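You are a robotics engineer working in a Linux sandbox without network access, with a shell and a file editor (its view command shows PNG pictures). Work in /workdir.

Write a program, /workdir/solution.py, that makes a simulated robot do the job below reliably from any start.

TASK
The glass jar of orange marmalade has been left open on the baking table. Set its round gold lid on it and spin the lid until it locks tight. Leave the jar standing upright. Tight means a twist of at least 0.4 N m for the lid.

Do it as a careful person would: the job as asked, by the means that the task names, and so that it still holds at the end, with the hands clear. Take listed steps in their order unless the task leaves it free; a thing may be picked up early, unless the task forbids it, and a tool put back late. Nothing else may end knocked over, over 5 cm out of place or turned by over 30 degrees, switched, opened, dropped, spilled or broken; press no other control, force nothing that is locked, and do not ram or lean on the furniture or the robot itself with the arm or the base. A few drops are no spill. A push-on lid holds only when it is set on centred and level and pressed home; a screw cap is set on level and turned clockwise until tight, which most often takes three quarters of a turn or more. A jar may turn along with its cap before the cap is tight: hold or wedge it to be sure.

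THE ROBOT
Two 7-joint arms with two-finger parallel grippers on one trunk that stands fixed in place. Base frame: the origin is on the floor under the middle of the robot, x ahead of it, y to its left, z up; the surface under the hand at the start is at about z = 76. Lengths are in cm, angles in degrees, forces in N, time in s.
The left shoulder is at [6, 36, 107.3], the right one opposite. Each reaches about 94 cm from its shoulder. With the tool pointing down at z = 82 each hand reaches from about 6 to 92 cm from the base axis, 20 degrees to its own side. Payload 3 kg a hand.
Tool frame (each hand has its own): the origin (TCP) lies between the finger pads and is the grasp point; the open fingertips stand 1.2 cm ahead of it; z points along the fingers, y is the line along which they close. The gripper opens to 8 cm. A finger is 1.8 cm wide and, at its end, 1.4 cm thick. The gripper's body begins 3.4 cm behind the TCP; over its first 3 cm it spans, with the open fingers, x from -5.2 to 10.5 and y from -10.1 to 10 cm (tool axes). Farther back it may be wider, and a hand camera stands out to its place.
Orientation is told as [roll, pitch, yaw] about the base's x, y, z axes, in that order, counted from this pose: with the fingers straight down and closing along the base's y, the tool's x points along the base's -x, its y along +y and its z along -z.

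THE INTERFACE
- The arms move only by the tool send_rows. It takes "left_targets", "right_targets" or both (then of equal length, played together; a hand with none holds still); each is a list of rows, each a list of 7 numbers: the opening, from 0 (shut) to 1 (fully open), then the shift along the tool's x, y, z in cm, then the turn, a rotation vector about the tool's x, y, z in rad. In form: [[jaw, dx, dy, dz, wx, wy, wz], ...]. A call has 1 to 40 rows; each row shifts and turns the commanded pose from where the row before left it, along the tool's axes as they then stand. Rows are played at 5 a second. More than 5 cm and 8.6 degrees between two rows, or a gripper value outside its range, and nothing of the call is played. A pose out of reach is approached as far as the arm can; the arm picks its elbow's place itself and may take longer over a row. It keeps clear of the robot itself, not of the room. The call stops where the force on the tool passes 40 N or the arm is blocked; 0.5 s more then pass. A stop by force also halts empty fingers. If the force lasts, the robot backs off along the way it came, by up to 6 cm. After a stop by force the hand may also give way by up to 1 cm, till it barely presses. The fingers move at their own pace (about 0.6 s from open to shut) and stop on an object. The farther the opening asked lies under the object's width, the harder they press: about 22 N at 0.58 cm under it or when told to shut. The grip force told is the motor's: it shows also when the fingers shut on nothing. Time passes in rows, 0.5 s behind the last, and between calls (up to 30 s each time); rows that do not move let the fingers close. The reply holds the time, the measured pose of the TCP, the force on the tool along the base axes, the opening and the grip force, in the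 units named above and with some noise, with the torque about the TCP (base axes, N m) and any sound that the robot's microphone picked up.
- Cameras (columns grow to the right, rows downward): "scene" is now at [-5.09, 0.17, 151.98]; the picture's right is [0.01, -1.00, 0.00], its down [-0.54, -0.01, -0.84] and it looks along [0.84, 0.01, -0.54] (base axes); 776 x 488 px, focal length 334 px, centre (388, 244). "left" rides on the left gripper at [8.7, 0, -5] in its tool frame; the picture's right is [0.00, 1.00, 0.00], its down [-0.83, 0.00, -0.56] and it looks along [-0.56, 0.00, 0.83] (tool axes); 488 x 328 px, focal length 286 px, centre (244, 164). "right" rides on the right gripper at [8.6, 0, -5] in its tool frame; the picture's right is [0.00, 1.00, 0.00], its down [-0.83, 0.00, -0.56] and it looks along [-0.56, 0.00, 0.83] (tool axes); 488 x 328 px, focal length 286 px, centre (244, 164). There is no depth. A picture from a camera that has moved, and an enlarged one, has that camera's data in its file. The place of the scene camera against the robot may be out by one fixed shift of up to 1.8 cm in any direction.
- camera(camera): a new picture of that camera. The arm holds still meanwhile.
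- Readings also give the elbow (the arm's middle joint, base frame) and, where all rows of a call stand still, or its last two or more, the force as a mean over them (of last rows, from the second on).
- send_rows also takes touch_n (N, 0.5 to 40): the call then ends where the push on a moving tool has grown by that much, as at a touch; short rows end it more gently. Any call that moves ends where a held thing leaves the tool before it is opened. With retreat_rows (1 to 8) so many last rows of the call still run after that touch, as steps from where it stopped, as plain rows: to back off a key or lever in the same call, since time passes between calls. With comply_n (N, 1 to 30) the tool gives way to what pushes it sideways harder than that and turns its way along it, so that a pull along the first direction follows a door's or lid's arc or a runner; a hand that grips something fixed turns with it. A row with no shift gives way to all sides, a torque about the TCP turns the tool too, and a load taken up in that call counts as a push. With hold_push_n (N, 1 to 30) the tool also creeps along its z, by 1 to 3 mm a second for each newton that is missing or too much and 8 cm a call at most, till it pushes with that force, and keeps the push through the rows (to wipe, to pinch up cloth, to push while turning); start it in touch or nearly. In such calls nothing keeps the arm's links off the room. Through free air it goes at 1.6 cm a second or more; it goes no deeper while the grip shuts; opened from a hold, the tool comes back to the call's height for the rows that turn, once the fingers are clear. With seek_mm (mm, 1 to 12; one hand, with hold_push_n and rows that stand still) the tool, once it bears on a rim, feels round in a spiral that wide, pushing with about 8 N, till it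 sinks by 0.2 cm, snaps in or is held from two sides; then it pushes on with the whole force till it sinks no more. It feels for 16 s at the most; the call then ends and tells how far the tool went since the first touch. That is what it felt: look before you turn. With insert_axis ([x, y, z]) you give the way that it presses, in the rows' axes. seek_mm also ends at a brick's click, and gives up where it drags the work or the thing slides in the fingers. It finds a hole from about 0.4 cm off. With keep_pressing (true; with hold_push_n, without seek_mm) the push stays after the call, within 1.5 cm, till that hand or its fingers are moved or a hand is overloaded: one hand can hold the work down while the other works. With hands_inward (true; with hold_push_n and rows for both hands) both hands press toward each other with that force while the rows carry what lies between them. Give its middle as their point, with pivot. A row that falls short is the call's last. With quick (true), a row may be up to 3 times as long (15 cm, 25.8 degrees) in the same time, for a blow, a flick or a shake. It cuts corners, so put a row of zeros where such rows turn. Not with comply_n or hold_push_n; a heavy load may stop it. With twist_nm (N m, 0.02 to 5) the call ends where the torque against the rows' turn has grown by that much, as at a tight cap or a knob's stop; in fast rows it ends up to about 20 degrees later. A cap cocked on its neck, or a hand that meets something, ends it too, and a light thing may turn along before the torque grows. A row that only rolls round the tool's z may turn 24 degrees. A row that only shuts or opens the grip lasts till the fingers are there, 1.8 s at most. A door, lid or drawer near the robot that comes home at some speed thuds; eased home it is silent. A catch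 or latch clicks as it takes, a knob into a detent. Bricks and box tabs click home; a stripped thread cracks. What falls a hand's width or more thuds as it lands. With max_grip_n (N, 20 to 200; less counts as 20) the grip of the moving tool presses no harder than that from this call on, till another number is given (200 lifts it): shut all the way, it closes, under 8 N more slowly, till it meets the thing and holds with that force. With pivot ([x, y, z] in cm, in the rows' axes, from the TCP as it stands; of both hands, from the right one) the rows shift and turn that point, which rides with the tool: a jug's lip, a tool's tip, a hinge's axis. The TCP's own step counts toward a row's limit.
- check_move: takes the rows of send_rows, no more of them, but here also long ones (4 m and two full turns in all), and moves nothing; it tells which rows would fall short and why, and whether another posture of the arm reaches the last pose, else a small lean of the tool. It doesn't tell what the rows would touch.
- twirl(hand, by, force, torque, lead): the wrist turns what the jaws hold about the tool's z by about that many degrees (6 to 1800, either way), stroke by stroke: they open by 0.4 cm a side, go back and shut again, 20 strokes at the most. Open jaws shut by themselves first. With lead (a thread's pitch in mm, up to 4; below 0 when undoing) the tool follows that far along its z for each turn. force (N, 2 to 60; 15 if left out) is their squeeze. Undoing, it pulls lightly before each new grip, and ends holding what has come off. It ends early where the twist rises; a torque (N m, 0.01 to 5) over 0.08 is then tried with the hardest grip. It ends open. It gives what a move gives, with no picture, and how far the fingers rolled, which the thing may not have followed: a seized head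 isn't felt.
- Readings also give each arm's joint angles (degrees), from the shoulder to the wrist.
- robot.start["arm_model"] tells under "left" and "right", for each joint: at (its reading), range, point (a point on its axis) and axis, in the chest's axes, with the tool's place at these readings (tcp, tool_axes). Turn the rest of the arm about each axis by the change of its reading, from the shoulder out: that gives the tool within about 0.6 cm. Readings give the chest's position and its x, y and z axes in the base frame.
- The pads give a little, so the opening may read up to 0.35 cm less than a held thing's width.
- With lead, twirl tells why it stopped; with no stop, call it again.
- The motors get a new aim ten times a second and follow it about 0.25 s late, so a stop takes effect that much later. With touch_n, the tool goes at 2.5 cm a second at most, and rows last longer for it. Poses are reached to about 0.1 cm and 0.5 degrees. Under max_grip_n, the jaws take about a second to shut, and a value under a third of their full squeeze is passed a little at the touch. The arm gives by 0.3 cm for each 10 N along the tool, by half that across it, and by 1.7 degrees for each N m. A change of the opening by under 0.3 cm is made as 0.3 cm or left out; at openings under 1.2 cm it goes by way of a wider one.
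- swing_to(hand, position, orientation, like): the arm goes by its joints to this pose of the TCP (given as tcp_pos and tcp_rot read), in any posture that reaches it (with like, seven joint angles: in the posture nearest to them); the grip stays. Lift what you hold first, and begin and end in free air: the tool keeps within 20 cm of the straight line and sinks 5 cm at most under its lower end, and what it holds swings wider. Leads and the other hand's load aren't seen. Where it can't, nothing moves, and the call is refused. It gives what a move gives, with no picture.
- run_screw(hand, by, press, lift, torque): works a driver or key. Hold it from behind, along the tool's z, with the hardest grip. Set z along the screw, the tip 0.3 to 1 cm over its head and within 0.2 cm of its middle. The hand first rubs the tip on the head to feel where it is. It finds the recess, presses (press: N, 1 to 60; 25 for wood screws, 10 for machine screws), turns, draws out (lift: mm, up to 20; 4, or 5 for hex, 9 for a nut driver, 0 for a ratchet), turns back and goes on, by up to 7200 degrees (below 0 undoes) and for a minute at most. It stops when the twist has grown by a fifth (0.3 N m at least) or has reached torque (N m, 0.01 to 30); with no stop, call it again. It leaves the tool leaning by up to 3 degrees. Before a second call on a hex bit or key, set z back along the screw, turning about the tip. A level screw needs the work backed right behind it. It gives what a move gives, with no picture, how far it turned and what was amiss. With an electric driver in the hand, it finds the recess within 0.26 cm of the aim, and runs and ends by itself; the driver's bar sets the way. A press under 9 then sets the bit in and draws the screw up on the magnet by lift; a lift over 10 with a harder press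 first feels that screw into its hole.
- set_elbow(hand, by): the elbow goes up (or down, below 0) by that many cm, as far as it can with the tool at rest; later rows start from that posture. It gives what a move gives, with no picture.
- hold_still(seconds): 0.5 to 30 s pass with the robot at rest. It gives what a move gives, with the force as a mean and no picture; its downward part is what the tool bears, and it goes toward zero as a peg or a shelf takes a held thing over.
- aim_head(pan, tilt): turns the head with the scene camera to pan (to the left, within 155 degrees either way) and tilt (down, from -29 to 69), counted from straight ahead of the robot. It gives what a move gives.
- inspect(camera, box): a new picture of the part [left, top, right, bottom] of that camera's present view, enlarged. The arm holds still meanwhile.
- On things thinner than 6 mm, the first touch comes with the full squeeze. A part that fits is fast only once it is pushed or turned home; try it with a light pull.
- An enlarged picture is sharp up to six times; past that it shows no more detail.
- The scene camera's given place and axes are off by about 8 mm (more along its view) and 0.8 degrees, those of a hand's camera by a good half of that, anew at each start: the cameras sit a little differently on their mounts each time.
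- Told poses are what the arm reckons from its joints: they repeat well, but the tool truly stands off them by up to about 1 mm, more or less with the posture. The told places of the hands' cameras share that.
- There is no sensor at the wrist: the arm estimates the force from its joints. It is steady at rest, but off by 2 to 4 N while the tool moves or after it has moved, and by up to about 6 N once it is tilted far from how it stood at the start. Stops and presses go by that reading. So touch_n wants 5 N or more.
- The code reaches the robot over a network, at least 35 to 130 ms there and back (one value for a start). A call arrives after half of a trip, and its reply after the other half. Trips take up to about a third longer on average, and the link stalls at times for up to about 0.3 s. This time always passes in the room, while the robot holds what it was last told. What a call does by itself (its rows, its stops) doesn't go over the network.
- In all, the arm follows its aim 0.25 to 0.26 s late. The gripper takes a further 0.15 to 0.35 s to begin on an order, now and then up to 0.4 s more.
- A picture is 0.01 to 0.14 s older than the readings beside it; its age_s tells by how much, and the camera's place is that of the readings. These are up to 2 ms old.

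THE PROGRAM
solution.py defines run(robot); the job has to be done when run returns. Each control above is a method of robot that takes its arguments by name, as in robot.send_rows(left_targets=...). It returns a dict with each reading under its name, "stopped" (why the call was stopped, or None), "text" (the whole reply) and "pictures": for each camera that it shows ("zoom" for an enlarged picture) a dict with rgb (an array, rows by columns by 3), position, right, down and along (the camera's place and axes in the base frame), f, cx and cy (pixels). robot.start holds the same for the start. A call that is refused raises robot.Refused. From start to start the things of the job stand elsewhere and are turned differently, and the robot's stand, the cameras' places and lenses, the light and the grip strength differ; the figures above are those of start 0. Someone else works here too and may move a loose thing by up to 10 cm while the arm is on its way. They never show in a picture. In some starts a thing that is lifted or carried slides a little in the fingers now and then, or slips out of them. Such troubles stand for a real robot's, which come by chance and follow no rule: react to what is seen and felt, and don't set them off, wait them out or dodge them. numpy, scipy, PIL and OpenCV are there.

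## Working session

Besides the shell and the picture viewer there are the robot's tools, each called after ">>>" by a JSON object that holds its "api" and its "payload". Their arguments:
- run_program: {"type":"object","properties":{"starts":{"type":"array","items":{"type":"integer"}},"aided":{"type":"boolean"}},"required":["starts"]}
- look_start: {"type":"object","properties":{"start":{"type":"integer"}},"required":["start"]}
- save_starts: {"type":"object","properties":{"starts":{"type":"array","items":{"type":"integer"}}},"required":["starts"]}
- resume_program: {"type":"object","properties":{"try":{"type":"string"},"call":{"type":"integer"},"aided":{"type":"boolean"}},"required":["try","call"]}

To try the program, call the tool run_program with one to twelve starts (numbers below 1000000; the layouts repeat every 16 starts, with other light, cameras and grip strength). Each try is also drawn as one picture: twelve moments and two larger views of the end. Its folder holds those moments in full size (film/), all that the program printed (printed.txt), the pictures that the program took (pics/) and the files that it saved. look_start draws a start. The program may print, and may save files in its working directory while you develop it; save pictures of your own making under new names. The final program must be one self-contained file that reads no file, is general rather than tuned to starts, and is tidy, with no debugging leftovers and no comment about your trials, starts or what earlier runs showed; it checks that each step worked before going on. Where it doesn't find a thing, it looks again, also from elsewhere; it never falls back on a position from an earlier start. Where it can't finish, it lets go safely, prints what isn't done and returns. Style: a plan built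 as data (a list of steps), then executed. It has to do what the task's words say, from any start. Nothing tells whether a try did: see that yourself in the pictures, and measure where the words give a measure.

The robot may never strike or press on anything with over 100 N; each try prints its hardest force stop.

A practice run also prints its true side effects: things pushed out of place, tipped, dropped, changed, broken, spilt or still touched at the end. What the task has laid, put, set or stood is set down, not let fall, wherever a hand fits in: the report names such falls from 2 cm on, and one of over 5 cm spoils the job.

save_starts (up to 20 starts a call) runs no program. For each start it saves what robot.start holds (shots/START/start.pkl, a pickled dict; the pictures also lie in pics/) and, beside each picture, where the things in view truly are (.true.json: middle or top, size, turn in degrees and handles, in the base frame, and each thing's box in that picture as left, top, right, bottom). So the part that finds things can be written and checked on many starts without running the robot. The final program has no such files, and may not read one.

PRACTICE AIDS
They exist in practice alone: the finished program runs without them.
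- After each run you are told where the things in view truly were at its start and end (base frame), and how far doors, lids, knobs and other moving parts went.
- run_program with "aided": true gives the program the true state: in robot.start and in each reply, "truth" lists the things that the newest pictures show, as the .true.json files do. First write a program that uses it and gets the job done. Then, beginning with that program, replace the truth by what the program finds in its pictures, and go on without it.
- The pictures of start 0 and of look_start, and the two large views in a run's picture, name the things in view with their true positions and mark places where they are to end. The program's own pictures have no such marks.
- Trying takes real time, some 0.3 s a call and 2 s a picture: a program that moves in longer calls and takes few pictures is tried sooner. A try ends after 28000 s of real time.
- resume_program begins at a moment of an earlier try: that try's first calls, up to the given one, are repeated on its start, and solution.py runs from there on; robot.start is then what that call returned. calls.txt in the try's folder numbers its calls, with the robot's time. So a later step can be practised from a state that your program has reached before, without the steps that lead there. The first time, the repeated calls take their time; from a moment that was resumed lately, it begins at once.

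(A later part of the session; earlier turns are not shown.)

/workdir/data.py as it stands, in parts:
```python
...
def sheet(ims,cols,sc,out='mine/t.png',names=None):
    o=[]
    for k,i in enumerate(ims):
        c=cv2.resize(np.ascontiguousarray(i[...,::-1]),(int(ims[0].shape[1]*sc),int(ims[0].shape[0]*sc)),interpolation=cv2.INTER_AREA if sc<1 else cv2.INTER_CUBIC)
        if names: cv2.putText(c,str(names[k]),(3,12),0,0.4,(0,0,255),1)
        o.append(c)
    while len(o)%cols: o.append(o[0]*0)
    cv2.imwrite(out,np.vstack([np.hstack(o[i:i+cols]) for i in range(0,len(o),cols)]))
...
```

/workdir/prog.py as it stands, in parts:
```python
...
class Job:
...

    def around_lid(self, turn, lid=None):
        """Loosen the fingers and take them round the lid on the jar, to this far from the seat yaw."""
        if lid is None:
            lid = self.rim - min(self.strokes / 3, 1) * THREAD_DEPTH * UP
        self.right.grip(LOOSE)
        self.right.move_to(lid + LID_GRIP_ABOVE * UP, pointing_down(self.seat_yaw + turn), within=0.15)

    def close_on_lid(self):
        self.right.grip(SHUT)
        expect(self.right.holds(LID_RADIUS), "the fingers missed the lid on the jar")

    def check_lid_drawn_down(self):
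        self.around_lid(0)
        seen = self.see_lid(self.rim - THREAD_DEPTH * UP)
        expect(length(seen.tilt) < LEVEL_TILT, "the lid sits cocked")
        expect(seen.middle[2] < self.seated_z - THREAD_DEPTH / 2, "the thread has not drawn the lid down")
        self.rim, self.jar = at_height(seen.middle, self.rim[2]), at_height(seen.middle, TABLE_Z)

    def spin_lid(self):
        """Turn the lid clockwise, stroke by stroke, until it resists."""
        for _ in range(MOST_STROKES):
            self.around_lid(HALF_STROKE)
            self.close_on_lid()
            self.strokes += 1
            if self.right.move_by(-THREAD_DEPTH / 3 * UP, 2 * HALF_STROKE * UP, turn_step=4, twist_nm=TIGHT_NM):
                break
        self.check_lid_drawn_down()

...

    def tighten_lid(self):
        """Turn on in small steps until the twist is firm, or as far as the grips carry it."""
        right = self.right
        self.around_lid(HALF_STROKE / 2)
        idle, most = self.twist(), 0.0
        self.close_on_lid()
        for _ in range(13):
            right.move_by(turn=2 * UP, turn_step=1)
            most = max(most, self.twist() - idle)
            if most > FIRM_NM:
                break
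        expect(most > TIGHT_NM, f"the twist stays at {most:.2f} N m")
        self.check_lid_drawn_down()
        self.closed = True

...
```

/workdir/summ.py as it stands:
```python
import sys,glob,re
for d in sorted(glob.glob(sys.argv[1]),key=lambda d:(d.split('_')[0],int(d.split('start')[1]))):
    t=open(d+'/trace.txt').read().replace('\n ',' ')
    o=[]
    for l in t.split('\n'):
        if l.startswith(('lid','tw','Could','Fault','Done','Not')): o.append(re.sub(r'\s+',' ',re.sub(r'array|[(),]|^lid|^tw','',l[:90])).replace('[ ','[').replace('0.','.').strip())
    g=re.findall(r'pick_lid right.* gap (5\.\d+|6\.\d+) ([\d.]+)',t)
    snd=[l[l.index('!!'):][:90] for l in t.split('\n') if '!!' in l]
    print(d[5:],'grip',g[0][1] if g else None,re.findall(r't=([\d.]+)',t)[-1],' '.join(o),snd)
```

```bash
cd /workdir && python summ.py 'runs/026_*' | cut -c1-330; grep -B2 "left the tool" runs/026_start142/trace.txt | cut -c1-200; grep "^#" runs/026_start142/trace.txt | head -14
```

```text
026_start108 grip 22.1 127.8 [-.08 .07 1.36] 1.7 [-.04 -.03 1.06] 1.8 [-.02 .06 .02] 1.2 [-.02 .05 .01] 1.0 [-.05 .01 -.29] .9 -.21 .45 .54 .60 .64 .64 .49 .53 .41 .39 .37 .42 .40 .39 [-.02 .03 -.3 ] .8 Done: the lid is tight and the jar stands upright. []
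026_start114 grip 34.4 127.4 [-.01 .13 1.21] 1.5 [.03 .03 1.01] 1.2 [.03 .02 .02] 1.0 [.02 -.01 .01] .7 [-.01 -.02 -.26] .7 .06 .56 .67 .72 .75 .76 .74 .79 .78 .82 .66 .80 .91 .95 [.24 -.51 -.28] .7 Done: the lid is tight and the jar stands upright. []
026_start125 grip 33.7 121.8 [-.01 -.02 1.55] 1.1 [.01 .03 .97] 1.2 [-.02 .05 .05] 1.3 [-.02 .04 .05] 1.0 [.02 .07 -.25] .8 -.09 .44 .44 .40 .53 .55 .60 .60 .65 .79 .86 [. . -.27] 1.0 Done: the lid is tight and the jar stands upright. []
026_start132 grip 32.9 123.5 [-.25 .11 1.43] 1.3 [.03 -. .98] 1.1 [.01 .02 .03] 1.2 [.01 .01 .02] 1.0 [.01 .06 -.27] 1.0 .05 .62 .70 .72 .67 .71 .79 .85 1.06 [-.05 -.06 -.27] 1.0 Done: the lid is tight and the jar stands upright. []
026_start142 grip 43.5 178.6 Could not pick up the lid: it slipped out of the fingers. [-.05 .06 1.25] .9 [-.04 .03 .93] .8 [-.01 -. -. ] .5 [-. -. -.] .7 [-.02 -.03 -.28] .6 -.20 .33 .42 .55 .54 .56 .59 .51 .53 .89 [-. .03 -.29] .5 Done: the lid is tight and the jar stands upright. []
026_start158 grip 24.2 131.5 [.05 .09 1.62] .9 [-. .07 1. ] 1.2 [.05 -.05 .99] .8 [.05 -.04 .99] .9 [-.03 .03 .03] 1.0 [-.02 .02 .02] .7 [-.03 .02 -.27] .8 -.12 .33 .33 .45 .63 .54 .46 .43 .51 .62 .64 .71 .54 .51 [-.07 .12 -.22] .6 Done: the lid is tight and the jar stands upright. []
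026_start159 grip 28.5 128.2 [.07 -.1 1.47] 1.5 [-. .04 1.01] 1.7 [-.03 .04 .1 ] 1.9 [-.03 .03 .09] 1.6 [.01 -. -.18] 1.5 -.00 .41 .50 .53 .62 .62 .76 .69 .68 .75 .73 .62 .59 .54 [-.01 .04 -.19] 1.6 Done: the lid is tight and the jar stands upright. []
026_start31021 grip 31.5 134.1 [-.01 .19 1.43] 1.3 [.03 -.02 .98] 1.3 [-.02 .04 .06] 1.7 [-.02 .04 .05] 1.2 [-.03 .06 -.22] 1.2 .38 .68 .79 .69 .76 .88 .87 .91 1.04 1.01 .97 .96 .98 .85 [-.01 .04 -.22] 1.2 Done: the lid is tight and the jar stands upright. []
t=40.7 pick_lid right [68.02, -8.09, 77.51] [-0.1, 0.4, 114.8] F [-0.5, -0.1, 0.9] gap 8.0 0.0  
t=42.4 pick_lid right [68.02, -8.09, 77.51] [-0.1, 0.4, 114.8] F [-0.4, -0.1, 0.9] gap 5.92 43.5  
t=44.9 pick_lid right [68.01, -8.13, 89.93] [-0.3, 0.4, 114.8] F [-0.1, 0.0, 0.4] gap 0.0 33.7  STOP stopped in row 7 (right hand): the held thing left the tool; the commanded pose is now the measured
# 0 survey left []
# 1 survey left []
# 2 survey right []
# 3 survey right []
# 4 hold_jar left []
# 5 hold_jar left []
# 6 hold_jar left []
# 7 hold_jar/close_on_jar/see_rim left []
# 8 pick_lid right []
# 9 pick_lid right []
# 10 survey left []
# 11 survey right []
# 12 hold_jar left []
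# 13 hold_jar left []
```

```bash
cd /workdir && grep -v "^#" runs/026_start108/trace.txt | sed -n '/spin_lid/,/leave_jar/p' | cut -c1-170 | sed 's/tighten_lid/T/;s/spin_lid/S/;s/around_lid/ar/;s/check_lid_drawn_down/chk/;s/close_on_lid/cl/' | grep -v "^tw"; sed -n 48,72p runs/026_start108/calls.txt | tr '\n' ';'
```

```text
t=57.7 S/ar right [56.13, 13.47, 87.16] [0.1, 0.0, 164.9] F [-0.8, 0.6, 0.0] gap 7.35 0.0  
t=59.4 S/cl right [56.14, 13.48, 87.17] [0.1, 0.0, 164.9] F [-0.9, 0.8, -0.1] gap 5.98 22.0  
t=70.1 S right [56.14, 13.44, 87.05] [0.1, 0.0, 65.1] F [-0.5, -0.7, 0.4] gap 5.98 21.7  
t=72.0 S/ar right [56.12, 13.45, 87.15] [0.1, 0.0, 65.1] F [-0.3, -1.6, 0.5] gap 7.37 0.0  
t=75.2 S/ar right [56.13, 13.48, 87.16] [-0.3, 0.3, 165.1] F [0.0, -1.1, -1.4] gap 7.37 0.1  
t=76.8 S/cl right [56.13, 13.47, 87.16] [-0.4, 0.3, 165.0] F [-0.1, -1.4, -1.5] gap 6.01 22.3  
t=82.5 S right [56.11, 13.49, 87.04] [-0.2, -0.4, 65.0] F [-0.5, -1.5, -0.1] gap 6.01 22.0  
t=83.7 S/ar right [56.13, 13.51, 87.16] [-0.2, -0.4, 65.0] F [0.3, -1.1, -0.7] gap 7.39 0.1  
t=86.8 S/ar right [56.15, 13.46, 87.03] [0.1, 0.0, 164.8] F [0.0, -0.6, 0.4] gap 7.39 0.1  
t=88.5 S/cl right [56.13, 13.49, 87.0] [0.1, 0.0, 164.7] F [0.4, -1.3, 0.6] gap 6.05 21.9  
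t=92.6 S right [56.08, 13.52, 86.98] [0.2, -0.2, 103.0] F [-1.1, 0.1, -0.6] gap 6.07 22.3  STOP stopped in row 17 (right hand): the torque grew by the amount asked
t=93.8 S/chk/ar right [56.09, 13.52, 86.98] [0.2, -0.2, 103.5] F [-0.4, -0.4, -0.3] gap 7.35 0.1  
t=94.7 S/chk/ar right [56.13, 13.47, 86.76] [0.2, -0.2, 115.5] F [-1.5, -2.5, -0.5] gap 7.35 0.1  
lid (array([-0.05,  0.01, -0.29]), 0.9)
t=96.6 T/ar right [56.08, 13.54, 86.89] [0.0, 0.2, 139.9] F [-1.0, -0.1, -0.5] gap 7.35 0.0  
t=98.3 T/cl right [56.08, 13.48, 86.86] [0.0, 0.2, 139.8] F [-1.6, 0.2, -0.8] gap 5.96 21.6  
t=99.2 T right [56.09, 13.49, 86.87] [0.1, 0.2, 138.8] F [-3.6, -1.7, 0.4] gap 5.96 22.1  
t=100.2 T right [56.07, 13.48, 86.86] [0.0, 0.2, 136.9] F [-1.5, -0.8, -0.4] gap 5.96 21.6  
t=101.1 T right [56.06, 13.48, 86.86] [0.0, 0.2, 135.1] F [-0.5, -2.3, -0.5] gap 5.96 21.9  
t=102.1 T right [56.07, 13.49, 86.86] [0.1, 0.2, 133.0] F [-0.8, -3.4, -0.7] gap 5.96 21.9  
t=103.0 T right [56.09, 13.49, 86.86] [0.1, 0.2, 131.2] F [-2.0, -4.5, -0.1] gap 5.98 22.2  
t=104.0 T right [56.1, 13.46, 86.86] [0.0, 0.3, 129.1] F [-2.8, -4.2, -0.9] gap 6.01 22.6  
t=104.9 T right [56.09, 13.47, 86.86] [0.0, 0.4, 127.2] F [-0.9, -3.9, -1.0] gap 6.01 22.4  
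t=105.9 T right [56.11, 13.48, 86.87] [0.1, 0.4, 125.2] F [-3.1, -4.1, -0.3] gap 6.03 21.6  
t=106.8 T right [56.05, 13.5, 86.86] [0.0, 0.3, 122.8] F [-1.5, 0.4, -0.1] gap 6.05 21.8  
t=107.8 T right [56.09, 13.46, 86.86] [-0.1, 0.3, 120.6] F [-1.2, 0.3, 0.0] gap 6.05 22.1  
t=108.7 T right [56.08, 13.46, 86.86] [-0.1, 0.4, 118.8] F [-0.9, -0.3, -0.9] gap 6.05 22.5  
t=109.6 T right [56.09, 13.43, 86.86] [0.0, 0.4, 116.7] F [-0.4, -1.2, -0.7] gap 6.05 21.7  
t=110.6 T right [56.06, 13.51, 86.85] [-0.2, 0.1, 114.4] F [0.6, -2.0, -0.4] gap 6.03 22.3  
t=111.5 T/chk/ar right [56.06, 13.51, 86.85] [-0.2, 0.1, 113.9] F [0.5, -2.2, -0.5] gap 7.33 0.0  
t=112.3 T/chk/ar right [56.06, 13.51, 86.86] [-0.2, 0.1, 114.9] F [0.0, -2.8, -0.9] gap 7.33 0.1  
lid (array([-0.02,  0.03, -0.3 ]), 0.8)
t=114.0 leave_jar/clear_right right [56.1, 13.43, 86.85] [-0.2, 0.1, 114.9] F [-0.2, -2.8, -1.1] gap 8.0 0.1  
48 93.8 s send_rows;49 94.7 s send_rows;50 94.8 s camera;51 96.6 s send_rows;52 98.3 s send_rows;53 99.2 s send_rows;54 100.2 s send_rows;55 101.1 s send_rows;56 102.1 s send_rows;57 103.0 s send_rows;58 104.0 s send_rows;59 104.9 s send_rows;60 105.9 s send_rows;61 106.8 s send_rows;62 107.8 s send_rows;63 108.7 s send_rows;64 109.6 s send_rows;65 110.6 s send_rows;66 111.5 s send_rows;67 112.3 s send_rows;68 112.3 s camera;69 114.0 s send_rows;70 115.7 s send_rows;71 118.1 s send_rows;72 119.0 s send_rows;
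```

```bash
cd /workdir && cat > solution.py <<'E'
import numpy as np
def run(robot):
    def go(jaw,deg,n=2):
        r=robot.send_rows(right_targets=[[jaw,0,0,0,0,0,float(np.radians(deg/n))]]*n+[[jaw,0,0,0,0,0,0]]*2)
        return '%.0f:%.2f/%.2f'%(r['right_tcp_rot'][2],r['right_ft_torque'][2],-r['left_ft_torque'][2])
    print('open',go(.92,0)); print('shut',go(0,0))
    print('undo',*[go(0,-2) for _ in range(16)])
    print('do',*[go(0,2) for _ in range(24)])
    print('open',go(.92,0))
E
```

```text
(no output)
```

>>> {"api": "resume_program", "payload": {"try": "026_start108", "call": 67}}

```text
start 108: the program ran to its end; ended at 171 s after 43 calls; force stops 0; side effects: jam jar is still touched; picture: runs/027_start108/film.png
truly, at the start (base frame, cm): jam jar middle [56.2, 13.5, 81.1], turned -142.0 degrees; lid middle [68.0, -8.0, 76.7], turned -90.0 degrees; dough ball middle [88.2, -10.6, 77.3]; dough ball middle [86.4, -5.3, 77.3]; dough ball middle [92.3, -10.3, 77.4]
truly, at the end (base frame, cm): jam jar middle [56.0, 13.6, 81.1], turned -141.0 degrees; lid middle [56.0, 13.6, 85.9], turned 2.0 degrees; dough ball middle [90.0, 13.4, 77.4]; dough ball middle [91.2, 9.0, 77.3]; dough ball middle [86.4, -5.3, 77.3]; dough ball middle [91.1, 3.9, 77.4]; tray of dough balls middle [91.6, 2.5, 77.4], turned -87.0 degrees; dough ball middle [91.1, -0.5, 77.2]; dough ball middle [94.9, 13.3, 77.4]; dough ball middle [94.7, 9.4, 77.2]; dough ball middle [95.2, 5.3, 77.3]; dough ball middle [91.1, -5.6, 77.4]; dough ball middle [88.2, -10.6, 77.3]; dough ball middle [95.7, -0.3, 77.3]; dough ball middle [99.0, 14.0, 77.3]; dough ball middle [92.3, -10.3, 77.4]
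open 115:-0.05/-0.04
shut 115:-0.09/-0.21
undo 116:-0.55/-0.45 118:-0.73/-0.49 120:-0.73/-0.48 122:-0.46/-0.45 124:-0.51/-0.40 126:-0.51/-0.33 128:-0.50/-0.35 130:-0.47/-0.38 132:-0.49/-0.32 134:-0.53/-0.36 136:-0.71/-0.47 138:-0.80/-0.64 140:-0.70/-0.64 142:-0.74/-0.60 144:-0.65/-0.48 146:-0.61/-0.41
do 145:-0.01/0.03 144:0.63/0.28 142:0.33/0.41 140:0.50/0.47 138:0.40/0.52 136:0.69/0.63 134:0.54/0.59 132:0.64/0.61 130:0.69/0.59 128:0.70/0.53 126:0.67/0.59 124:0.60/0.62 122:0.62/0.54 120:0.43/0.26 118:0.29/0.23 116:0.28/0.21 114:0.35/0.16 112:0.36/0.25 110:0.16/0.16 108:0.45/0.16 105:0.25/0.02 104:0.51/0.35 102:0.62/0.61 101:0.71/0.67
open 99:-0.07/-0.15
```

```bash
cd /workdir && grep -v "^#" runs/026_start142/trace.txt | grep "spin_lid" | cut -c1-150 | tail -6; awk '$2>135 && $2<160' runs/026_start142/calls.txt | tr '\n' ';'
```

```text
t=140.2 spin_lid/around_lid right [55.25, 10.67, 87.1] [0.1, -0.1, 165.2] F [-0.2, 0.1, -0.2] gap 7.37 0.1  
t=141.1 spin_lid/around_lid right [55.25, 10.7, 86.85] [0.1, -0.1, 165.0] F [-0.4, -1.2, -0.2] gap 7.37 0.0  
t=142.8 spin_lid/close_on_lid right [55.25, 10.66, 86.84] [0.2, -0.1, 164.6] F [-1.0, -0.2, 1.0] gap 6.0 44.5  
t=146.5 spin_lid right [55.22, 10.66, 86.8] [0.3, -0.1, 108.9] F [0.1, 0.5, -0.2] gap 6.0 44.4  STOP stopped in row 15 (right hand): the torque grew b
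t=147.7 spin_lid/check_lid_drawn_down/around_lid right [55.22, 10.66, 86.81] [0.3, -0.2, 109.4] F [0.7, 0.1, -0.7] gap 7.39 0.0  
t=148.5 spin_lid/check_lid_drawn_down/around_lid right [55.22, 10.65, 86.78] [-0.2, 0.2, 115.4] F [0.1, -0.2, -0.4] gap 7.39 0.0  
73 135.9 s send_rows;74 137.0 s send_rows;75 140.2 s send_rows;76 141.1 s send_rows;77 142.8 s send_rows;78 146.5 s send_rows;79 147.7 s send_rows;80 148.5 s send_rows;81 148.6 s camera;82 150.5 s send_rows;83 152.2 s send_rows;84 153.1 s send_rows;85 154.1 s send_rows;86 155.1 s send_rows;87 156.1 s send_rows;88 157.1 s send_rows;89 158.1 s send_rows;90 159.1 s send_rows;
```

```bash
cd /workdir && cat > solution.py <<'E'
import numpy as np
def run(robot):
    def go(jaw,deg,n=2,look=True):
        r=robot.send_rows(right_targets=[[jaw,0,0,0,0,0,float(np.radians(deg/n))]]*n+[[jaw,0,0,0,0,0,0]]*2)
        s='%.0f:%.2f/%.2f'%(r['right_tcp_rot'][2],r['right_ft_torque'][2],-r['left_ft_torque'][2])
        if look:
            t={i['name']:i for i in robot.camera(camera='left').get('truth') or []}
            if 'lid' in t and 'jam jar' in t: s+='[%.1f z%.2f]'%((t['jam jar']['yaw']-t['lid']['yaw']+156+270-90+180)%360-180+0,t['lid']['centre'][2]) + '(%s,%s)'%(t['lid']['yaw'],t['jam jar']['yaw'])
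        return s
    print('start',go(0,0)); print(go(0,30,8))
    print('do',*[go(0,3) for _ in range(15)],sep='\n')
    print('rest',go(0,-2))
    print('undo',*[go(0,-3) for _ in range(12)],sep='\n')
E
```

```text
(no output)
```

>>> {"api": "resume_program", "payload": {"try": "026_start142", "call": 77, "aided": true}}

```text
start 142: the program ran to its end; ended at 189 s after 60 calls; force stops 0; side effects: jam jar is still touched; jam jar/cap is still touched; picture: runs/028_start142/film.png
truly, at the start (base frame, cm): jam jar middle [55.3, 10.6, 81.1], turned -156.0 degrees; lid middle [68.0, -8.0, 76.7], turned -90.0 degrees; dough ball middle [88.2, -10.6, 77.3]; dough ball middle [86.4, -5.3, 77.3]
truly, at the end (base frame, cm): jam jar middle [55.3, 10.6, 81.2], turned -156.0 degrees; lid middle [55.3, 10.6, 86.0], turned 27.0 degrees; dough ball middle [86.4, -5.3, 77.3]; dough ball middle [91.2, 9.0, 77.3]; dough ball middle [91.1, 3.9, 77.4]; tray of dough balls middle [91.6, 2.5, 77.4], turned -87.0 degrees; dough ball middle [91.1, -0.5, 77.2]; dough ball middle [88.2, -10.6, 77.3]; dough ball middle [91.1, -5.6, 77.4]; dough ball middle [95.7, -0.3, 77.3]; dough ball middle [92.3, -10.3, 77.4]; dough ball middle [95.4, -5.2, 77.2]
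start 165:-0.13/-0.25[112.0 z86.00](68.0,-156.0)
135:-0.15/-0.23[141.0 z86.00](39.0,-156.0)
do
132:-0.02/-0.18[144.0 z86.00](36.0,-156.0)
129:-0.05/-0.16[148.0 z86.00](32.0,-156.0)
126:-0.04/-0.16[150.0 z86.00](30.0,-156.0)
123:-0.02/-0.16[153.0 z86.00](27.0,-156.0)
120:0.10/-0.04[156.0 z86.00](24.0,-156.0)
117:0.20/0.02[159.0 z86.00](21.0,-156.0)
114:0.26/0.08[162.0 z86.00](18.0,-156.0)
111:0.40/0.25[165.0 z86.00](15.0,-156.0)
108:0.41/0.33[167.0 z86.00](12.0,-157.0)
106:0.55/0.41[169.0 z86.00](10.0,-157.0)
103:0.52/0.51[172.0 z86.00](7.0,-157.0)
100:0.59/0.53[175.0 z86.00](4.0,-157.0)
97:0.57/0.42[178.0 z86.00](1.0,-157.0)
94:0.70/0.44[-179.0 z86.00](-2.0,-157.0)
92:1.09/0.95[-178.0 z86.00](-4.0,-158.0)
rest 93:0.74/0.42[-178.0 z86.00](-3.0,-157.0)
undo
94:-0.15/-0.30[-179.0 z86.00](-1.0,-156.0)
96:-0.76/-0.86[-179.0 z86.00](0.0,-155.0)
100:-0.75/-0.82[-179.0 z86.00](0.0,-155.0)
102:-0.79/-0.87[179.0 z86.00](3.0,-154.0)
105:-0.77/-0.85[177.0 z86.00](5.0,-154.0)
109:-0.66/-0.77[172.0 z86.00](9.0,-155.0)
112:-0.64/-0.69[169.0 z86.00](12.0,-155.0)
115:-0.41/-0.64[166.0 z86.00](15.0,-155.0)
118:-0.30/-0.63[163.0 z86.00](18.0,-155.0)
121:-0.36/-0.59[160.0 z86.00](21.0,-155.0)
124:-0.19/-0.45[157.0 z86.00](24.0,-155.0)
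128:-0.14/-0.33[153.0 z86.00](27.0,-156.0)
```

```bash
cd /workdir && cp prog.py solution.py && python -c "import solution" && md5sum solution.py
```

```text
6c86f6e3c71587b2d1b2912bc9bfd20d  solution.py
```

>>> {"api": "run_program", "payload": {"starts": [40008,40025,40042,40059,40076,40093,40110,40127,40128,40145,40162,40179]}}

```text
start 40008: the program ran to its end; ended at 143 s after 82 calls; force stops 0; side effects: none; picture: runs/029_start40008/film.png
truly, at the start (base frame, cm): jam jar middle [59.8, 26.6, 81.1], turned 147.0 degrees; lid middle [68.0, -8.0, 76.7], turned -90.0 degrees
truly, at the end (base frame, cm): jam jar middle [60.1, 26.5, 81.1], turned 145.0 degrees; lid middle [60.1, 26.5, 85.9], turned -2.0 degrees; dough ball middle [86.4, -5.2, 77.3]; dough ball middle [88.2, -10.6, 77.3]
Done: the lid is tight and the jar stands upright.

start 40025: the program ran to its end; ended at 123 s after 79 calls; force stops 0; side effects: none; picture: runs/029_start40025/film.png
truly, at the start (base frame, cm): jam jar middle [67.1, 4.3, 81.1], turned 126.0 degrees; lid middle [73.0, -8.0, 76.7], turned -90.0 degrees; dough ball middle [95.0, 13.4, 77.4]; dough ball middle [96.2, 9.0, 77.3]; dough ball middle [96.1, 3.9, 77.4]; dough ball middle [99.9, 13.3, 77.4]
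truly, at the end (base frame, cm): jam jar middle [67.0, 4.3, 81.1], turned 126.0 degrees; lid middle [67.0, 4.3, 85.9], turned -1.0 degrees; dough ball middle [95.0, 13.4, 77.4]
Done: the lid is tight and the jar stands upright.

start 40042: the program ran to its end; ended at 132 s after 78 calls; force stops 0; side effects: none; picture: runs/029_start40042/film.png
truly, at the start (base frame, cm): jam jar middle [65.8, -1.8, 81.1], turned -30.0 degrees; lid middle [68.0, -13.0, 76.7], turned -90.0 degrees; dough ball middle [90.0, 8.4, 77.4]; dough ball middle [91.2, 4.1, 77.3]; dough ball middle [94.9, 8.3, 77.4]
truly, at the end (base frame, cm): jam jar middle [65.7, -1.8, 81.1], turned -31.0 degrees; lid middle [65.7, -1.8, 85.9], turned 4.0 degrees; dough ball middle [90.0, 8.4, 77.4]; dough ball middle [91.2, 4.1, 77.3]; dough ball middle [91.1, -1.1, 77.4]; dough ball middle [86.4, -10.2, 77.3]; tray of dough balls middle [91.6, -2.4, 77.4], turned -87.0 degrees; dough ball middle [91.1, -5.5, 77.2]; dough ball middle [94.9, 8.3, 77.4]; dough ball middle [88.2, -15.6, 77.3]; dough ball middle [94.7, 4.4, 77.2]
Done: the lid is tight and the jar stands upright.

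start 40059: the program ran to its end; ended at 129 s after 80 calls; force stops 0; side effects: none; picture: runs/029_start40059/film.png
truly, at the start (base frame, cm): jam jar middle [67.8, 1.0, 81.1], turned 170.0 degrees; lid middle [73.0, -8.0, 76.7], turned -90.0 degrees
truly, at the end (base frame, cm): jam jar middle [67.5, 0.8, 81.1], turned 160.0 degrees; lid middle [67.5, 0.8, 85.9], turned -14.0 degrees; dough ball middle [95.0, 13.4, 77.4]; dough ball middle [96.2, 9.0, 77.3]; dough ball middle [91.4, -5.3, 77.3]; dough ball middle [96.1, 3.9, 77.4]; dough ball middle [96.1, -0.5, 77.2]
Done: the lid is tight and the jar stands upright.

start 40076: the program ran to its end; ended at 121 s after 73 calls; force stops 0; side effects: none; picture: runs/029_start40076/film.png
truly, at the start (base frame, cm): jam jar middle [56.2, 13.5, 81.1], turned -142.0 degrees; lid middle [68.0, -8.0, 76.7], turned -90.0 degrees; dough ball middle [88.2, -10.6, 77.3]; dough ball middle [86.4, -5.2, 77.3]; dough ball middle [92.4, -10.3, 77.4]; dough ball middle [91.1, -5.5, 77.4]; dough piece middle [95.1, -22.1, 77.0]; dough ball middle [91.1, -0.5, 77.2]
truly, at the end (base frame, cm): jam jar middle [56.2, 13.5, 81.1], turned -143.0 degrees; lid middle [56.2, 13.5, 85.9], turned -1.0 degrees; dough ball middle [86.4, -5.2, 77.3]; dough ball middle [88.2, -10.6, 77.3]
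Done: the lid is tight and the jar stands upright.

start 40093: the program ran to its end; ended at 127 s after 78 calls; force stops 0; side effects: none; picture: runs/029_start40093/film.png
truly, at the start (base frame, cm): jam jar middle [64.9, 1.1, 81.1], turned -55.0 degrees; lid middle [78.0, -8.0, 76.7], turned -90.0 degrees
truly, at the end (base frame, cm): jam jar middle [64.9, 1.0, 81.1], turned -55.0 degrees; lid middle [64.9, 1.0, 85.9], turned 0.0 degrees
Done: the lid is tight and the jar stands upright.

start 40110: the program ran to its end; ended at 125 s after 75 calls; force stops 0; side effects: none; picture: runs/029_start40110/film.png
truly, at the start (base frame, cm): jam jar middle [55.3, 10.6, 81.1], turned -156.0 degrees; lid middle [68.0, -8.0, 76.7], turned -90.0 degrees; dough ball middle [88.2, -10.6, 77.3]; dough ball middle [86.4, -5.3, 77.3]; dough piece middle [95.1, -22.1, 77.0]; work tray middle [95.8, -28.1, 77.4], turned -86.0 degrees; dough ball middle [92.3, -10.3, 77.4]; dough piece middle [96.7, -29.7, 77.3]; spatula middle [93.4, -37.3, 76.6], turned -3.0 degrees; dough ball middle [91.1, -5.6, 77.4]; scale zero button middle [88.2, -52.9, 78.7], slid to -0.0 (shut 0.0, open 0.2); dough piece middle [98.7, -32.6, 77.1]; dough piece middle [99.6, -30.1, 77.2]; scale power button middle [95.3, -47.7, 78.7], slid to -0.0 (shut 0.0, open 0.2)
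truly, at the end (base frame, cm): jam jar middle [55.3, 10.6, 81.1], turned -157.0 degrees; lid middle [55.3, 10.6, 85.9], turned -2.0 degrees; dough ball middle [86.4, -5.3, 77.3]; dough ball middle [88.2, -10.6, 77.3]
truly, parts that move: scale zero button slides from 0 (shut) to 2 (open) mm: -0 at the start, -0 to -0 on the way, -0 at the end; scale power button slides from 0 (shut) to 2 (open) mm: -0 at the start, -0 to -0 on the way, -0 at the end
Done: the lid is tight and the jar stands upright.

start 40127: the program ran to its end; ended at 124 s after 77 calls; force stops 0; side effects: none; picture: runs/029_start40127/film.png
truly, at the start (base frame, cm): jam jar middle [64.7, 6.8, 81.1], turned 65.0 degrees; lid middle [78.0, -8.0, 76.7], turned -90.0 degrees
truly, at the end (base frame, cm): jam jar middle [64.7, 6.8, 81.1], turned 65.0 degrees; lid middle [64.7, 6.8, 85.9], turned -1.0 degrees
Done: the lid is tight and the jar stands upright.

start 40128: the program ran to its end; ended at 121 s after 73 calls; force stops 0; side effects: none; picture: runs/029_start40128/film.png
truly, at the start (base frame, cm): jam jar middle [61.0, -6.1, 81.1], turned 2.0 degrees; lid middle [73.0, -8.0, 76.7], turned -90.0 degrees
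truly, at the end (base frame, cm): jam jar middle [61.0, -6.1, 81.1], turned 1.0 degrees; lid middle [61.0, -6.1, 85.9], turned -54.0 degrees
Done: the lid is tight and the jar stands upright.

start 40145: the program ran to its end; ended at 159 s after 94 calls; force stops 0; side effects: none; picture: runs/029_start40145/film.png
truly, at the start (base frame, cm): jam jar middle [79.1, 31.9, 81.1], turned 85.0 degrees; lid middle [78.0, -8.0, 76.7], turned -90.0 degrees
truly, at the end (base frame, cm): jam jar middle [79.0, 32.0, 81.1], turned 87.0 degrees; lid middle [79.0, 32.0, 86.0], turned 8.0 degrees; spare baking tray middle [102.5, 49.0, 77.4], turned -92.0 degrees
Done: the lid is tight and the jar stands upright.

start 40162: the program ran to its end; ended at 124 s after 77 calls; force stops 0; side effects: none; picture: runs/029_start40162/film.png
truly, at the start (base frame, cm): jam jar middle [72.9, -1.4, 81.1], turned 23.0 degrees; lid middle [78.0, -13.0, 76.7], turned -90.0 degrees
truly, at the end (base frame, cm): jam jar middle [72.9, -1.5, 81.1], turned 22.0 degrees; lid middle [72.9, -1.5, 85.9], turned -1.0 degrees; dough ball middle [100.0, 8.4, 77.4]; dough ball middle [101.2, 4.0, 77.3]; dough ball middle [101.1, -1.1, 77.4]; dough ball middle [96.4, -10.3, 77.3]
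Done: the lid is tight and the jar stands upright.

start 40179: the program ran to its end; ended at 148 s after 87 calls; force stops 0; side effects: none; picture: runs/029_start40179/film.png
truly, at the start (base frame, cm): jam jar middle [62.3, 24.4, 81.1], turned 16.0 degrees; lid middle [73.0, -3.0, 76.7], turned -90.0 degrees
truly, at the end (base frame, cm): jam jar middle [62.5, 24.4, 81.1], turned 10.0 degrees; lid middle [62.5, 24.4, 85.9], turned -7.0 degrees
Done: the lid is tight and the jar stands upright.
```

>>> {"api": "run_program", "payload": {"starts": [512004,512021,512038,512055,512072,512089,512106,512123,512140,512157,512174,512191]}}

```text
start 512004: the program ran to its end; ended at 126 s after 72 calls; force stops 0; side effects: none; picture: runs/030_start512004/film.png
truly, at the start (base frame, cm): jam jar middle [57.4, 15.3, 81.1], turned 128.0 degrees; lid middle [73.0, -8.0, 76.7], turned -90.0 degrees; dough ball middle [93.2, -10.6, 77.3]; dough ball middle [91.4, -5.3, 77.3]; dough ball middle [97.3, -10.3, 77.4]
truly, at the end (base frame, cm): jam jar middle [57.4, 15.3, 81.1], turned 127.0 degrees; lid middle [57.4, 15.3, 85.9], turned -2.0 degrees
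Done: the lid is tight and the jar stands upright.

start 512021: the program ran to its end; ended at 122 s after 68 calls; force stops 0; side effects: none; picture: runs/030_start512021/film.png
truly, at the start (base frame, cm): jam jar middle [62.0, 11.0, 81.1], turned 72.0 degrees; lid middle [73.0, -13.0, 76.7], turned -90.0 degrees
truly, at the end (base frame, cm): jam jar middle [61.6, 10.9, 81.1], turned 72.0 degrees; lid middle [61.6, 10.9, 86.0], turned 7.0 degrees
Done: the lid is tight and the jar stands upright.

start 512038: the program ran to its end; ended at 144 s after 85 calls; force stops 0; side effects: none; picture: runs/030_start512038/film.png
truly, at the start (base frame, cm): jam jar middle [70.8, 23.6, 81.1], turned -87.0 degrees; lid middle [73.0, -13.0, 76.7], turned -90.0 degrees
truly, at the end (base frame, cm): jam jar middle [71.0, 23.3, 81.1], turned -89.0 degrees; lid middle [71.0, 23.3, 85.9], turned -3.0 degrees; spare baking tray middle [97.5, 44.0, 77.4], turned -92.0 degrees
Done: the lid is tight and the jar stands upright.

start 512055: the program ran to its end; ended at 139 s after 84 calls; force stops 0; side effects: none; picture: runs/030_start512055/film.png
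truly, at the start (base frame, cm): jam jar middle [75.0, 10.3, 81.1], turned 160.0 degrees; lid middle [73.0, -3.0, 76.7], turned -90.0 degrees; dough ball middle [93.2, -5.6, 77.3]; dough ball middle [91.4, -0.3, 77.3]
truly, at the end (base frame, cm): jam jar middle [74.8, 9.8, 81.1], turned 158.0 degrees; lid middle [74.8, 9.8, 85.9], turned -2.0 degrees; dough ball middle [95.0, 18.4, 77.4]; dough ball middle [96.2, 14.0, 77.3]; dough ball middle [96.1, 8.9, 77.4]; dough ball middle [99.9, 18.3, 77.4]; dough ball middle [91.4, -0.3, 77.3]; dough ball middle [99.7, 14.4, 77.2]; tray of dough balls middle [96.6, 7.5, 77.4], turned -87.0 degrees; dough ball middle [96.1, 4.5, 77.2]; dough ball middle [100.2, 10.3, 77.3]; dough ball middle [104.0, 19.0, 77.3]; dough ball middle [96.1, -0.6, 77.4]; dough ball middle [100.7, 4.7, 77.3]
Done: the lid is tight and the jar stands upright.

start 512072: the program ran to its end; ended at 162 s after 98 calls; force stops 0; side effects: none; picture: runs/030_start512072/film.png
truly, at the start (base frame, cm): jam jar middle [59.8, 26.6, 81.1], turned 147.0 degrees; lid middle [68.0, -8.0, 76.7], turned -90.0 degrees
truly, at the end (base frame, cm): jam jar middle [60.3, 26.8, 81.1], turned 149.0 degrees; lid middle [60.3, 26.8, 85.9], turned -2.0 degrees; dough ball middle [86.4, -5.2, 77.3]; dough ball middle [88.2, -10.6, 77.3]
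Done: the lid is tight and the jar stands upright.

start 512089: the program ran to its end; ended at 146 s after 76 calls; force stops 0; side effects: none; picture: runs/030_start512089/film.png
truly, at the start (base frame, cm): jam jar middle [67.1, 4.3, 81.1], turned 126.0 degrees; lid middle [73.0, -8.0, 76.7], turned -90.0 degrees
truly, at the end (base frame, cm): jam jar middle [67.1, 4.2, 81.1], turned 127.0 degrees; lid middle [67.1, 4.2, 85.9], turned 0.0 degrees; dough ball middle [95.0, 13.4, 77.4]
Done: the lid is tight and the jar stands upright.

start 512106: the program ran to its end; ended at 120 s after 72 calls; force stops 0; side effects: none; picture: runs/030_start512106/film.png
truly, at the start (base frame, cm): jam jar middle [65.8, -1.8, 81.1], turned -30.0 degrees; dough ball middle [90.0, 8.4, 77.4]; lid middle [68.0, -13.0, 76.7], turned -90.0 degrees; dough ball middle [91.2, 4.1, 77.3]; dough ball middle [91.1, -1.1, 77.4]; dough ball middle [94.9, 8.3, 77.4]; dough ball middle [94.7, 4.4, 77.2]; tray of dough balls middle [91.6, -2.4, 77.4], turned -87.0 degrees; dough ball middle [86.4, -10.2, 77.3]; dough ball middle [91.1, -5.5, 77.2]; dough ball middle [95.2, 0.3, 77.3]
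truly, at the end (base frame, cm): jam jar middle [65.8, -1.8, 81.1], turned -31.0 degrees; lid middle [65.8, -1.8, 85.9], turned -1.0 degrees; dough ball middle [90.0, 8.4, 77.4]; dough ball middle [91.2, 4.1, 77.3]; dough ball middle [91.1, -1.1, 77.4]; dough ball middle [86.4, -10.2, 77.3]; tray of dough balls middle [91.6, -2.4, 77.4], turned -87.0 degrees; dough ball middle [88.2, -15.6, 77.3]; dough ball middle [91.1, -5.5, 77.2]; dough ball middle [94.9, 8.3, 77.4]; dough ball middle [94.7, 4.4, 77.2]
Done: the lid is tight and the jar stands upright.

start 512123: the program ran to its end; ended at 131 s after 79 calls; force stops 0; side effects: none; picture: runs/030_start512123/film.png
truly, at the start (base frame, cm): jam jar middle [67.8, 1.0, 81.1], turned 170.0 degrees; lid middle [73.0, -8.0, 76.7], turned -90.0 degrees; dough ball middle [93.2, -10.6, 77.3]
truly, at the end (base frame, cm): jam jar middle [67.9, 0.7, 81.1], turned 160.0 degrees; lid middle [67.9, 0.7, 86.0], turned -10.0 degrees; dough ball middle [95.0, 13.4, 77.4]; dough ball middle [96.2, 9.0, 77.3]; dough ball middle [91.4, -5.3, 77.3]; dough ball middle [96.1, 3.9, 77.4]
Done: the lid is tight and the jar stands upright.

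start 512140: the program ran to its end; ended at 134 s after 81 calls; force stops 0; side effects: none; picture: runs/030_start512140/film.png
truly, at the start (base frame, cm): jam jar middle [56.2, 13.5, 81.1], turned -142.0 degrees; lid middle [68.0, -8.0, 76.7], turned -90.0 degrees; dough ball middle [88.2, -10.6, 77.3]; dough ball middle [86.4, -5.3, 77.3]; dough ball middle [92.3, -10.3, 77.4]; dough ball middle [91.1, -5.6, 77.4]
truly, at the end (base frame, cm): jam jar middle [56.1, 13.4, 81.1], turned -143.0 degrees; lid middle [56.1, 13.4, 86.0], turned 3.0 degrees; dough ball middle [86.4, -5.3, 77.3]; dough ball middle [88.2, -10.6, 77.3]
Done: the lid is tight and the jar stands upright.

start 512157: the program ran to its end; ended at 122 s after 73 calls; force stops 0; side effects: none; picture: runs/030_start512157/film.png
truly, at the start (base frame, cm): jam jar middle [64.9, 1.1, 81.1], turned -55.0 degrees
truly, at the end (base frame, cm): jam jar middle [65.0, 1.1, 81.1], turned -55.0 degrees; lid middle [65.0, 1.1, 85.9], turned -1.0 degrees
Done: the lid is tight and the jar stands upright.

start 512174: the program ran to its end; ended at 126 s after 78 calls; force stops 0; side effects: none; picture: runs/030_start512174/film.png
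truly, at the start (base frame, cm): jam jar middle [55.3, 10.6, 81.1], turned -156.0 degrees; lid middle [68.0, -8.0, 76.7], turned -90.0 degrees; dough ball middle [90.0, 13.4, 77.4]; dough ball middle [86.4, -5.2, 77.3]; dough ball middle [91.2, 9.1, 77.3]; dough ball middle [88.2, -10.6, 77.3]
truly, at the end (base frame, cm): jam jar middle [55.3, 10.6, 81.1], turned -157.0 degrees; lid middle [55.3, 10.6, 86.0], turned 1.0 degrees; dough ball middle [86.4, -5.2, 77.3]; dough ball middle [88.2, -10.6, 77.3]
Done: the lid is tight and the jar stands upright.

start 512191: the program ran to its end; ended at 125 s after 79 calls; force stops 0; side effects: none; picture: runs/030_start512191/film.png
truly, at the start (base frame, cm): jam jar middle [64.7, 6.8, 81.1], turned 65.0 degrees; lid middle [78.0, -8.0, 76.7], turned -90.0 degrees
truly, at the end (base frame, cm): jam jar middle [64.6, 6.7, 81.1], turned 65.0 degrees; lid middle [64.6, 6.7, 85.9], turned -1.0 degrees
Done: the lid is tight and the jar stands upright.
```

```bash
cd /workdir && python - <<'E'
import glob,cv2,re
from data import sheet
ims=[];names=[]
for d in sorted(glob.glob('runs/029_*')+glob.glob('runs/030_*')):
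    f=sorted(glob.glob(d+'/pics/*_left.png'))[-1]
    ims.append(cv2.imread(f)[...,::-1]); names.append(d.split('start')[1])
sheet(ims,6,.5,names=names)
E
tail -32 runs/030_start512021/calls.txt | tr '\n' ';'; echo; sed -n '14,40p;78,98p' runs/030_start512072/calls.txt | tr '\n' ';'
```

```text
37 59.6 s send_rows;38 61.3 s send_rows;39 66.8 s send_rows;40 68.0 s send_rows;41 71.3 s send_rows;42 73.3 s send_rows;43 82.9 s send_rows;44 83.9 s send_rows;45 87.1 s send_rows;46 87.9 s send_rows;47 89.6 s send_rows;48 93.7 s send_rows;49 94.9 s send_rows;50 95.9 s send_rows;51 96.0 s camera;52 97.9 s send_rows;53 99.6 s send_rows;54 100.6 s send_rows;55 101.6 s send_rows;56 102.6 s send_rows;57 103.6 s send_rows;58 104.8 s send_rows;59 104.8 s camera;60 106.4 s send_rows;61 108.2 s send_rows;62 110.6 s send_rows;63 111.8 s send_rows;64 114.7 s send_rows;65 114.8 s camera;66 115.7 s send_rows;67 118.7 s send_rows;68 121.5 s send_rows;
14 23.1 s send_rows;15 25.9 s send_rows;16 27.7 s send_rows;17 27.8 s camera;18 29.1 s send_rows;19 31.0 s send_rows;20 32.1 s send_rows;21 33.2 s send_rows;22 34.1 s send_rows;23 35.4 s send_rows;24 35.5 s camera;25 37.0 s send_rows;26 38.0 s send_rows;27 39.9 s send_rows;28 40.0 s camera;29 41.4 s send_rows;30 46.0 s send_rows;31 47.3 s send_rows;32 48.3 s send_rows;33 49.2 s send_rows;34 50.9 s send_rows;35 51.0 s camera;36 55.0 s send_rows;37 55.1 s camera;38 56.2 s send_rows;39 62.9 s send_rows;40 63.0 s camera;78 130.1 s send_rows;79 131.2 s send_rows;80 132.2 s send_rows;81 133.2 s send_rows;82 134.3 s send_rows;83 135.3 s send_rows;84 136.5 s send_rows;85 137.4 s send_rows;86 137.5 s camera;87 139.2 s send_rows;88 141.1 s send_rows;89 143.7 s send_rows;90 144.7 s send_rows;91 149.8 s send_rows;92 151.1 s send_rows;93 152.3 s send_rows;94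 155.5 s send_rows;95 155.6 s camera;96 156.5 s send_rows;97 159.6 s send_rows;98 161.6 s send_rows;
```

View /workdir/mine/t.png

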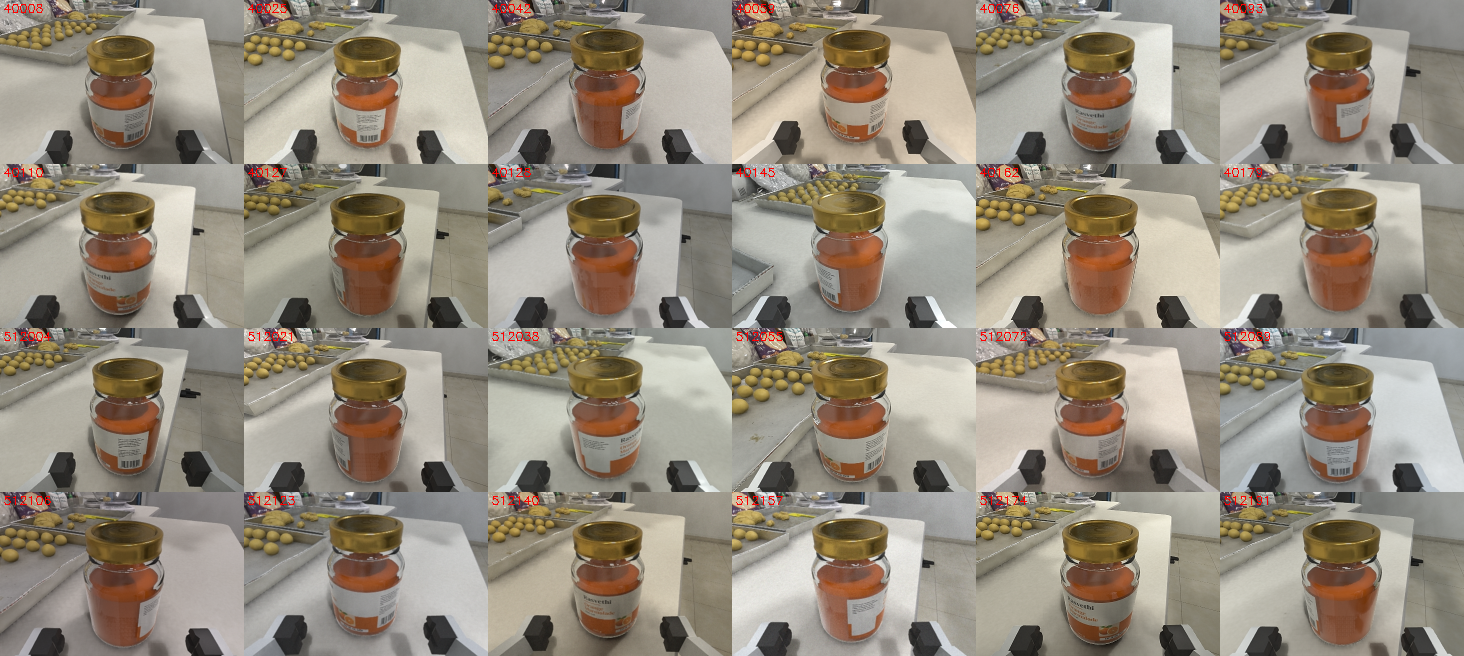

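```bash
cd /workdir && cat > solution.py <<'E'
import numpy as np
def run(robot):
    def go(jaw,deg,n=2):
        r=robot.send_rows(right_targets=[[jaw,0,0,0,0,0,float(np.radians(deg/n))]]*n+[[jaw,0,0,0,0,0,0]]*2)
        return '%.0f:%.2f/%.2f'%(r['right_tcp_rot'][2],r['right_ft_torque'][2],-r['left_ft_torque'][2])
    print('open',go(.92,0)); print('shut',go(0,0))
    print('undo',*[go(0,-3) for _ in range(14)])
E
```

```text
(no output)
```

>>> {"api": "resume_program", "payload": {"try": "030_start512021", "call": 59}}

```text
start 512021: the program ran to its end; ended at 127 s after 16 calls; force stops 0; side effects: jam jar is still touched; jam jar/cap is still touched; picture: runs/031_start512021/film.png
truly, at the start (base frame, cm): jam jar middle [62.0, 11.0, 81.1], turned 72.0 degrees; lid middle [73.0, -13.0, 76.7], turned -90.0 degrees
truly, at the end (base frame, cm): jam jar middle [62.1, 11.0, 81.1], turned 71.0 degrees; lid middle [62.1, 11.0, 86.0], turned 47.0 degrees; dough ball middle [95.0, 8.4, 77.4]; dough ball middle [96.2, 4.0, 77.3]; dough ball middle [96.1, -1.1, 77.4]; dough ball middle [91.4, -10.3, 77.3]; tray of dough balls middle [96.6, -2.5, 77.4], turned -87.0 degrees; dough ball middle [99.9, 8.3, 77.4]; dough ball middle [96.1, -5.5, 77.2]; dough ball middle [99.7, 4.4, 77.2]; dough ball middle [100.2, 0.3, 77.3]; dough ball middle [96.1, -10.6, 77.4]; dough ball middle [93.2, -15.6, 77.3]; dough ball middle [104.0, 9.0, 77.3]; dough ball middle [100.7, -5.3, 77.3]; dough ball middle [105.2, 4.9, 77.4]
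open 115:-0.10/0.34
shut 115:-0.11/0.39
undo 116:-0.76/-0.43 120:-0.52/-0.32 123:-0.50/-0.27 126:-0.66/-0.05 129:-0.26/0.08 132:-0.10/0.15 136:-0.13/0.22 139:-0.03/0.25 142:-0.15/0.27 144:-0.05/0.30 148:-0.11/0.31 151:0.06/0.30 154:-0.05/0.29 157:0.11/0.28
```

```bash
cd /workdir && cp prog.py solution.py && md5sum solution.py runs/030_start512021/solution.py && grep -n "open(\|truth\|pickle\|#" solution.py | cut -c1-130
```

```text
6c86f6e3c71587b2d1b2912bc9bfd20d  solution.py
6c86f6e3c71587b2d1b2912bc9bfd20d  runs/030_start512021/solution.py
18:# The things.
24:# The robot. The hand's boxes (least and most x, y, z) and the edge of an open pad are in the tool frame.
41:# How the job is done.
65:# ---------------------------------------------------------------- geometry
137:# ---------------------------------------------------------------- vision
322:# ---------------------------------------------------------------- a hand
442:# ---------------------------------------------------------------- the job
482:    # The jar, in the left hand.
570:    # The lid, in the right hand.
717:    # Ending.
736:# ---------------------------------------------------------------- the plan
738:# Where a step fails, the steps of its remedy are done, and then it is tried again.
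```

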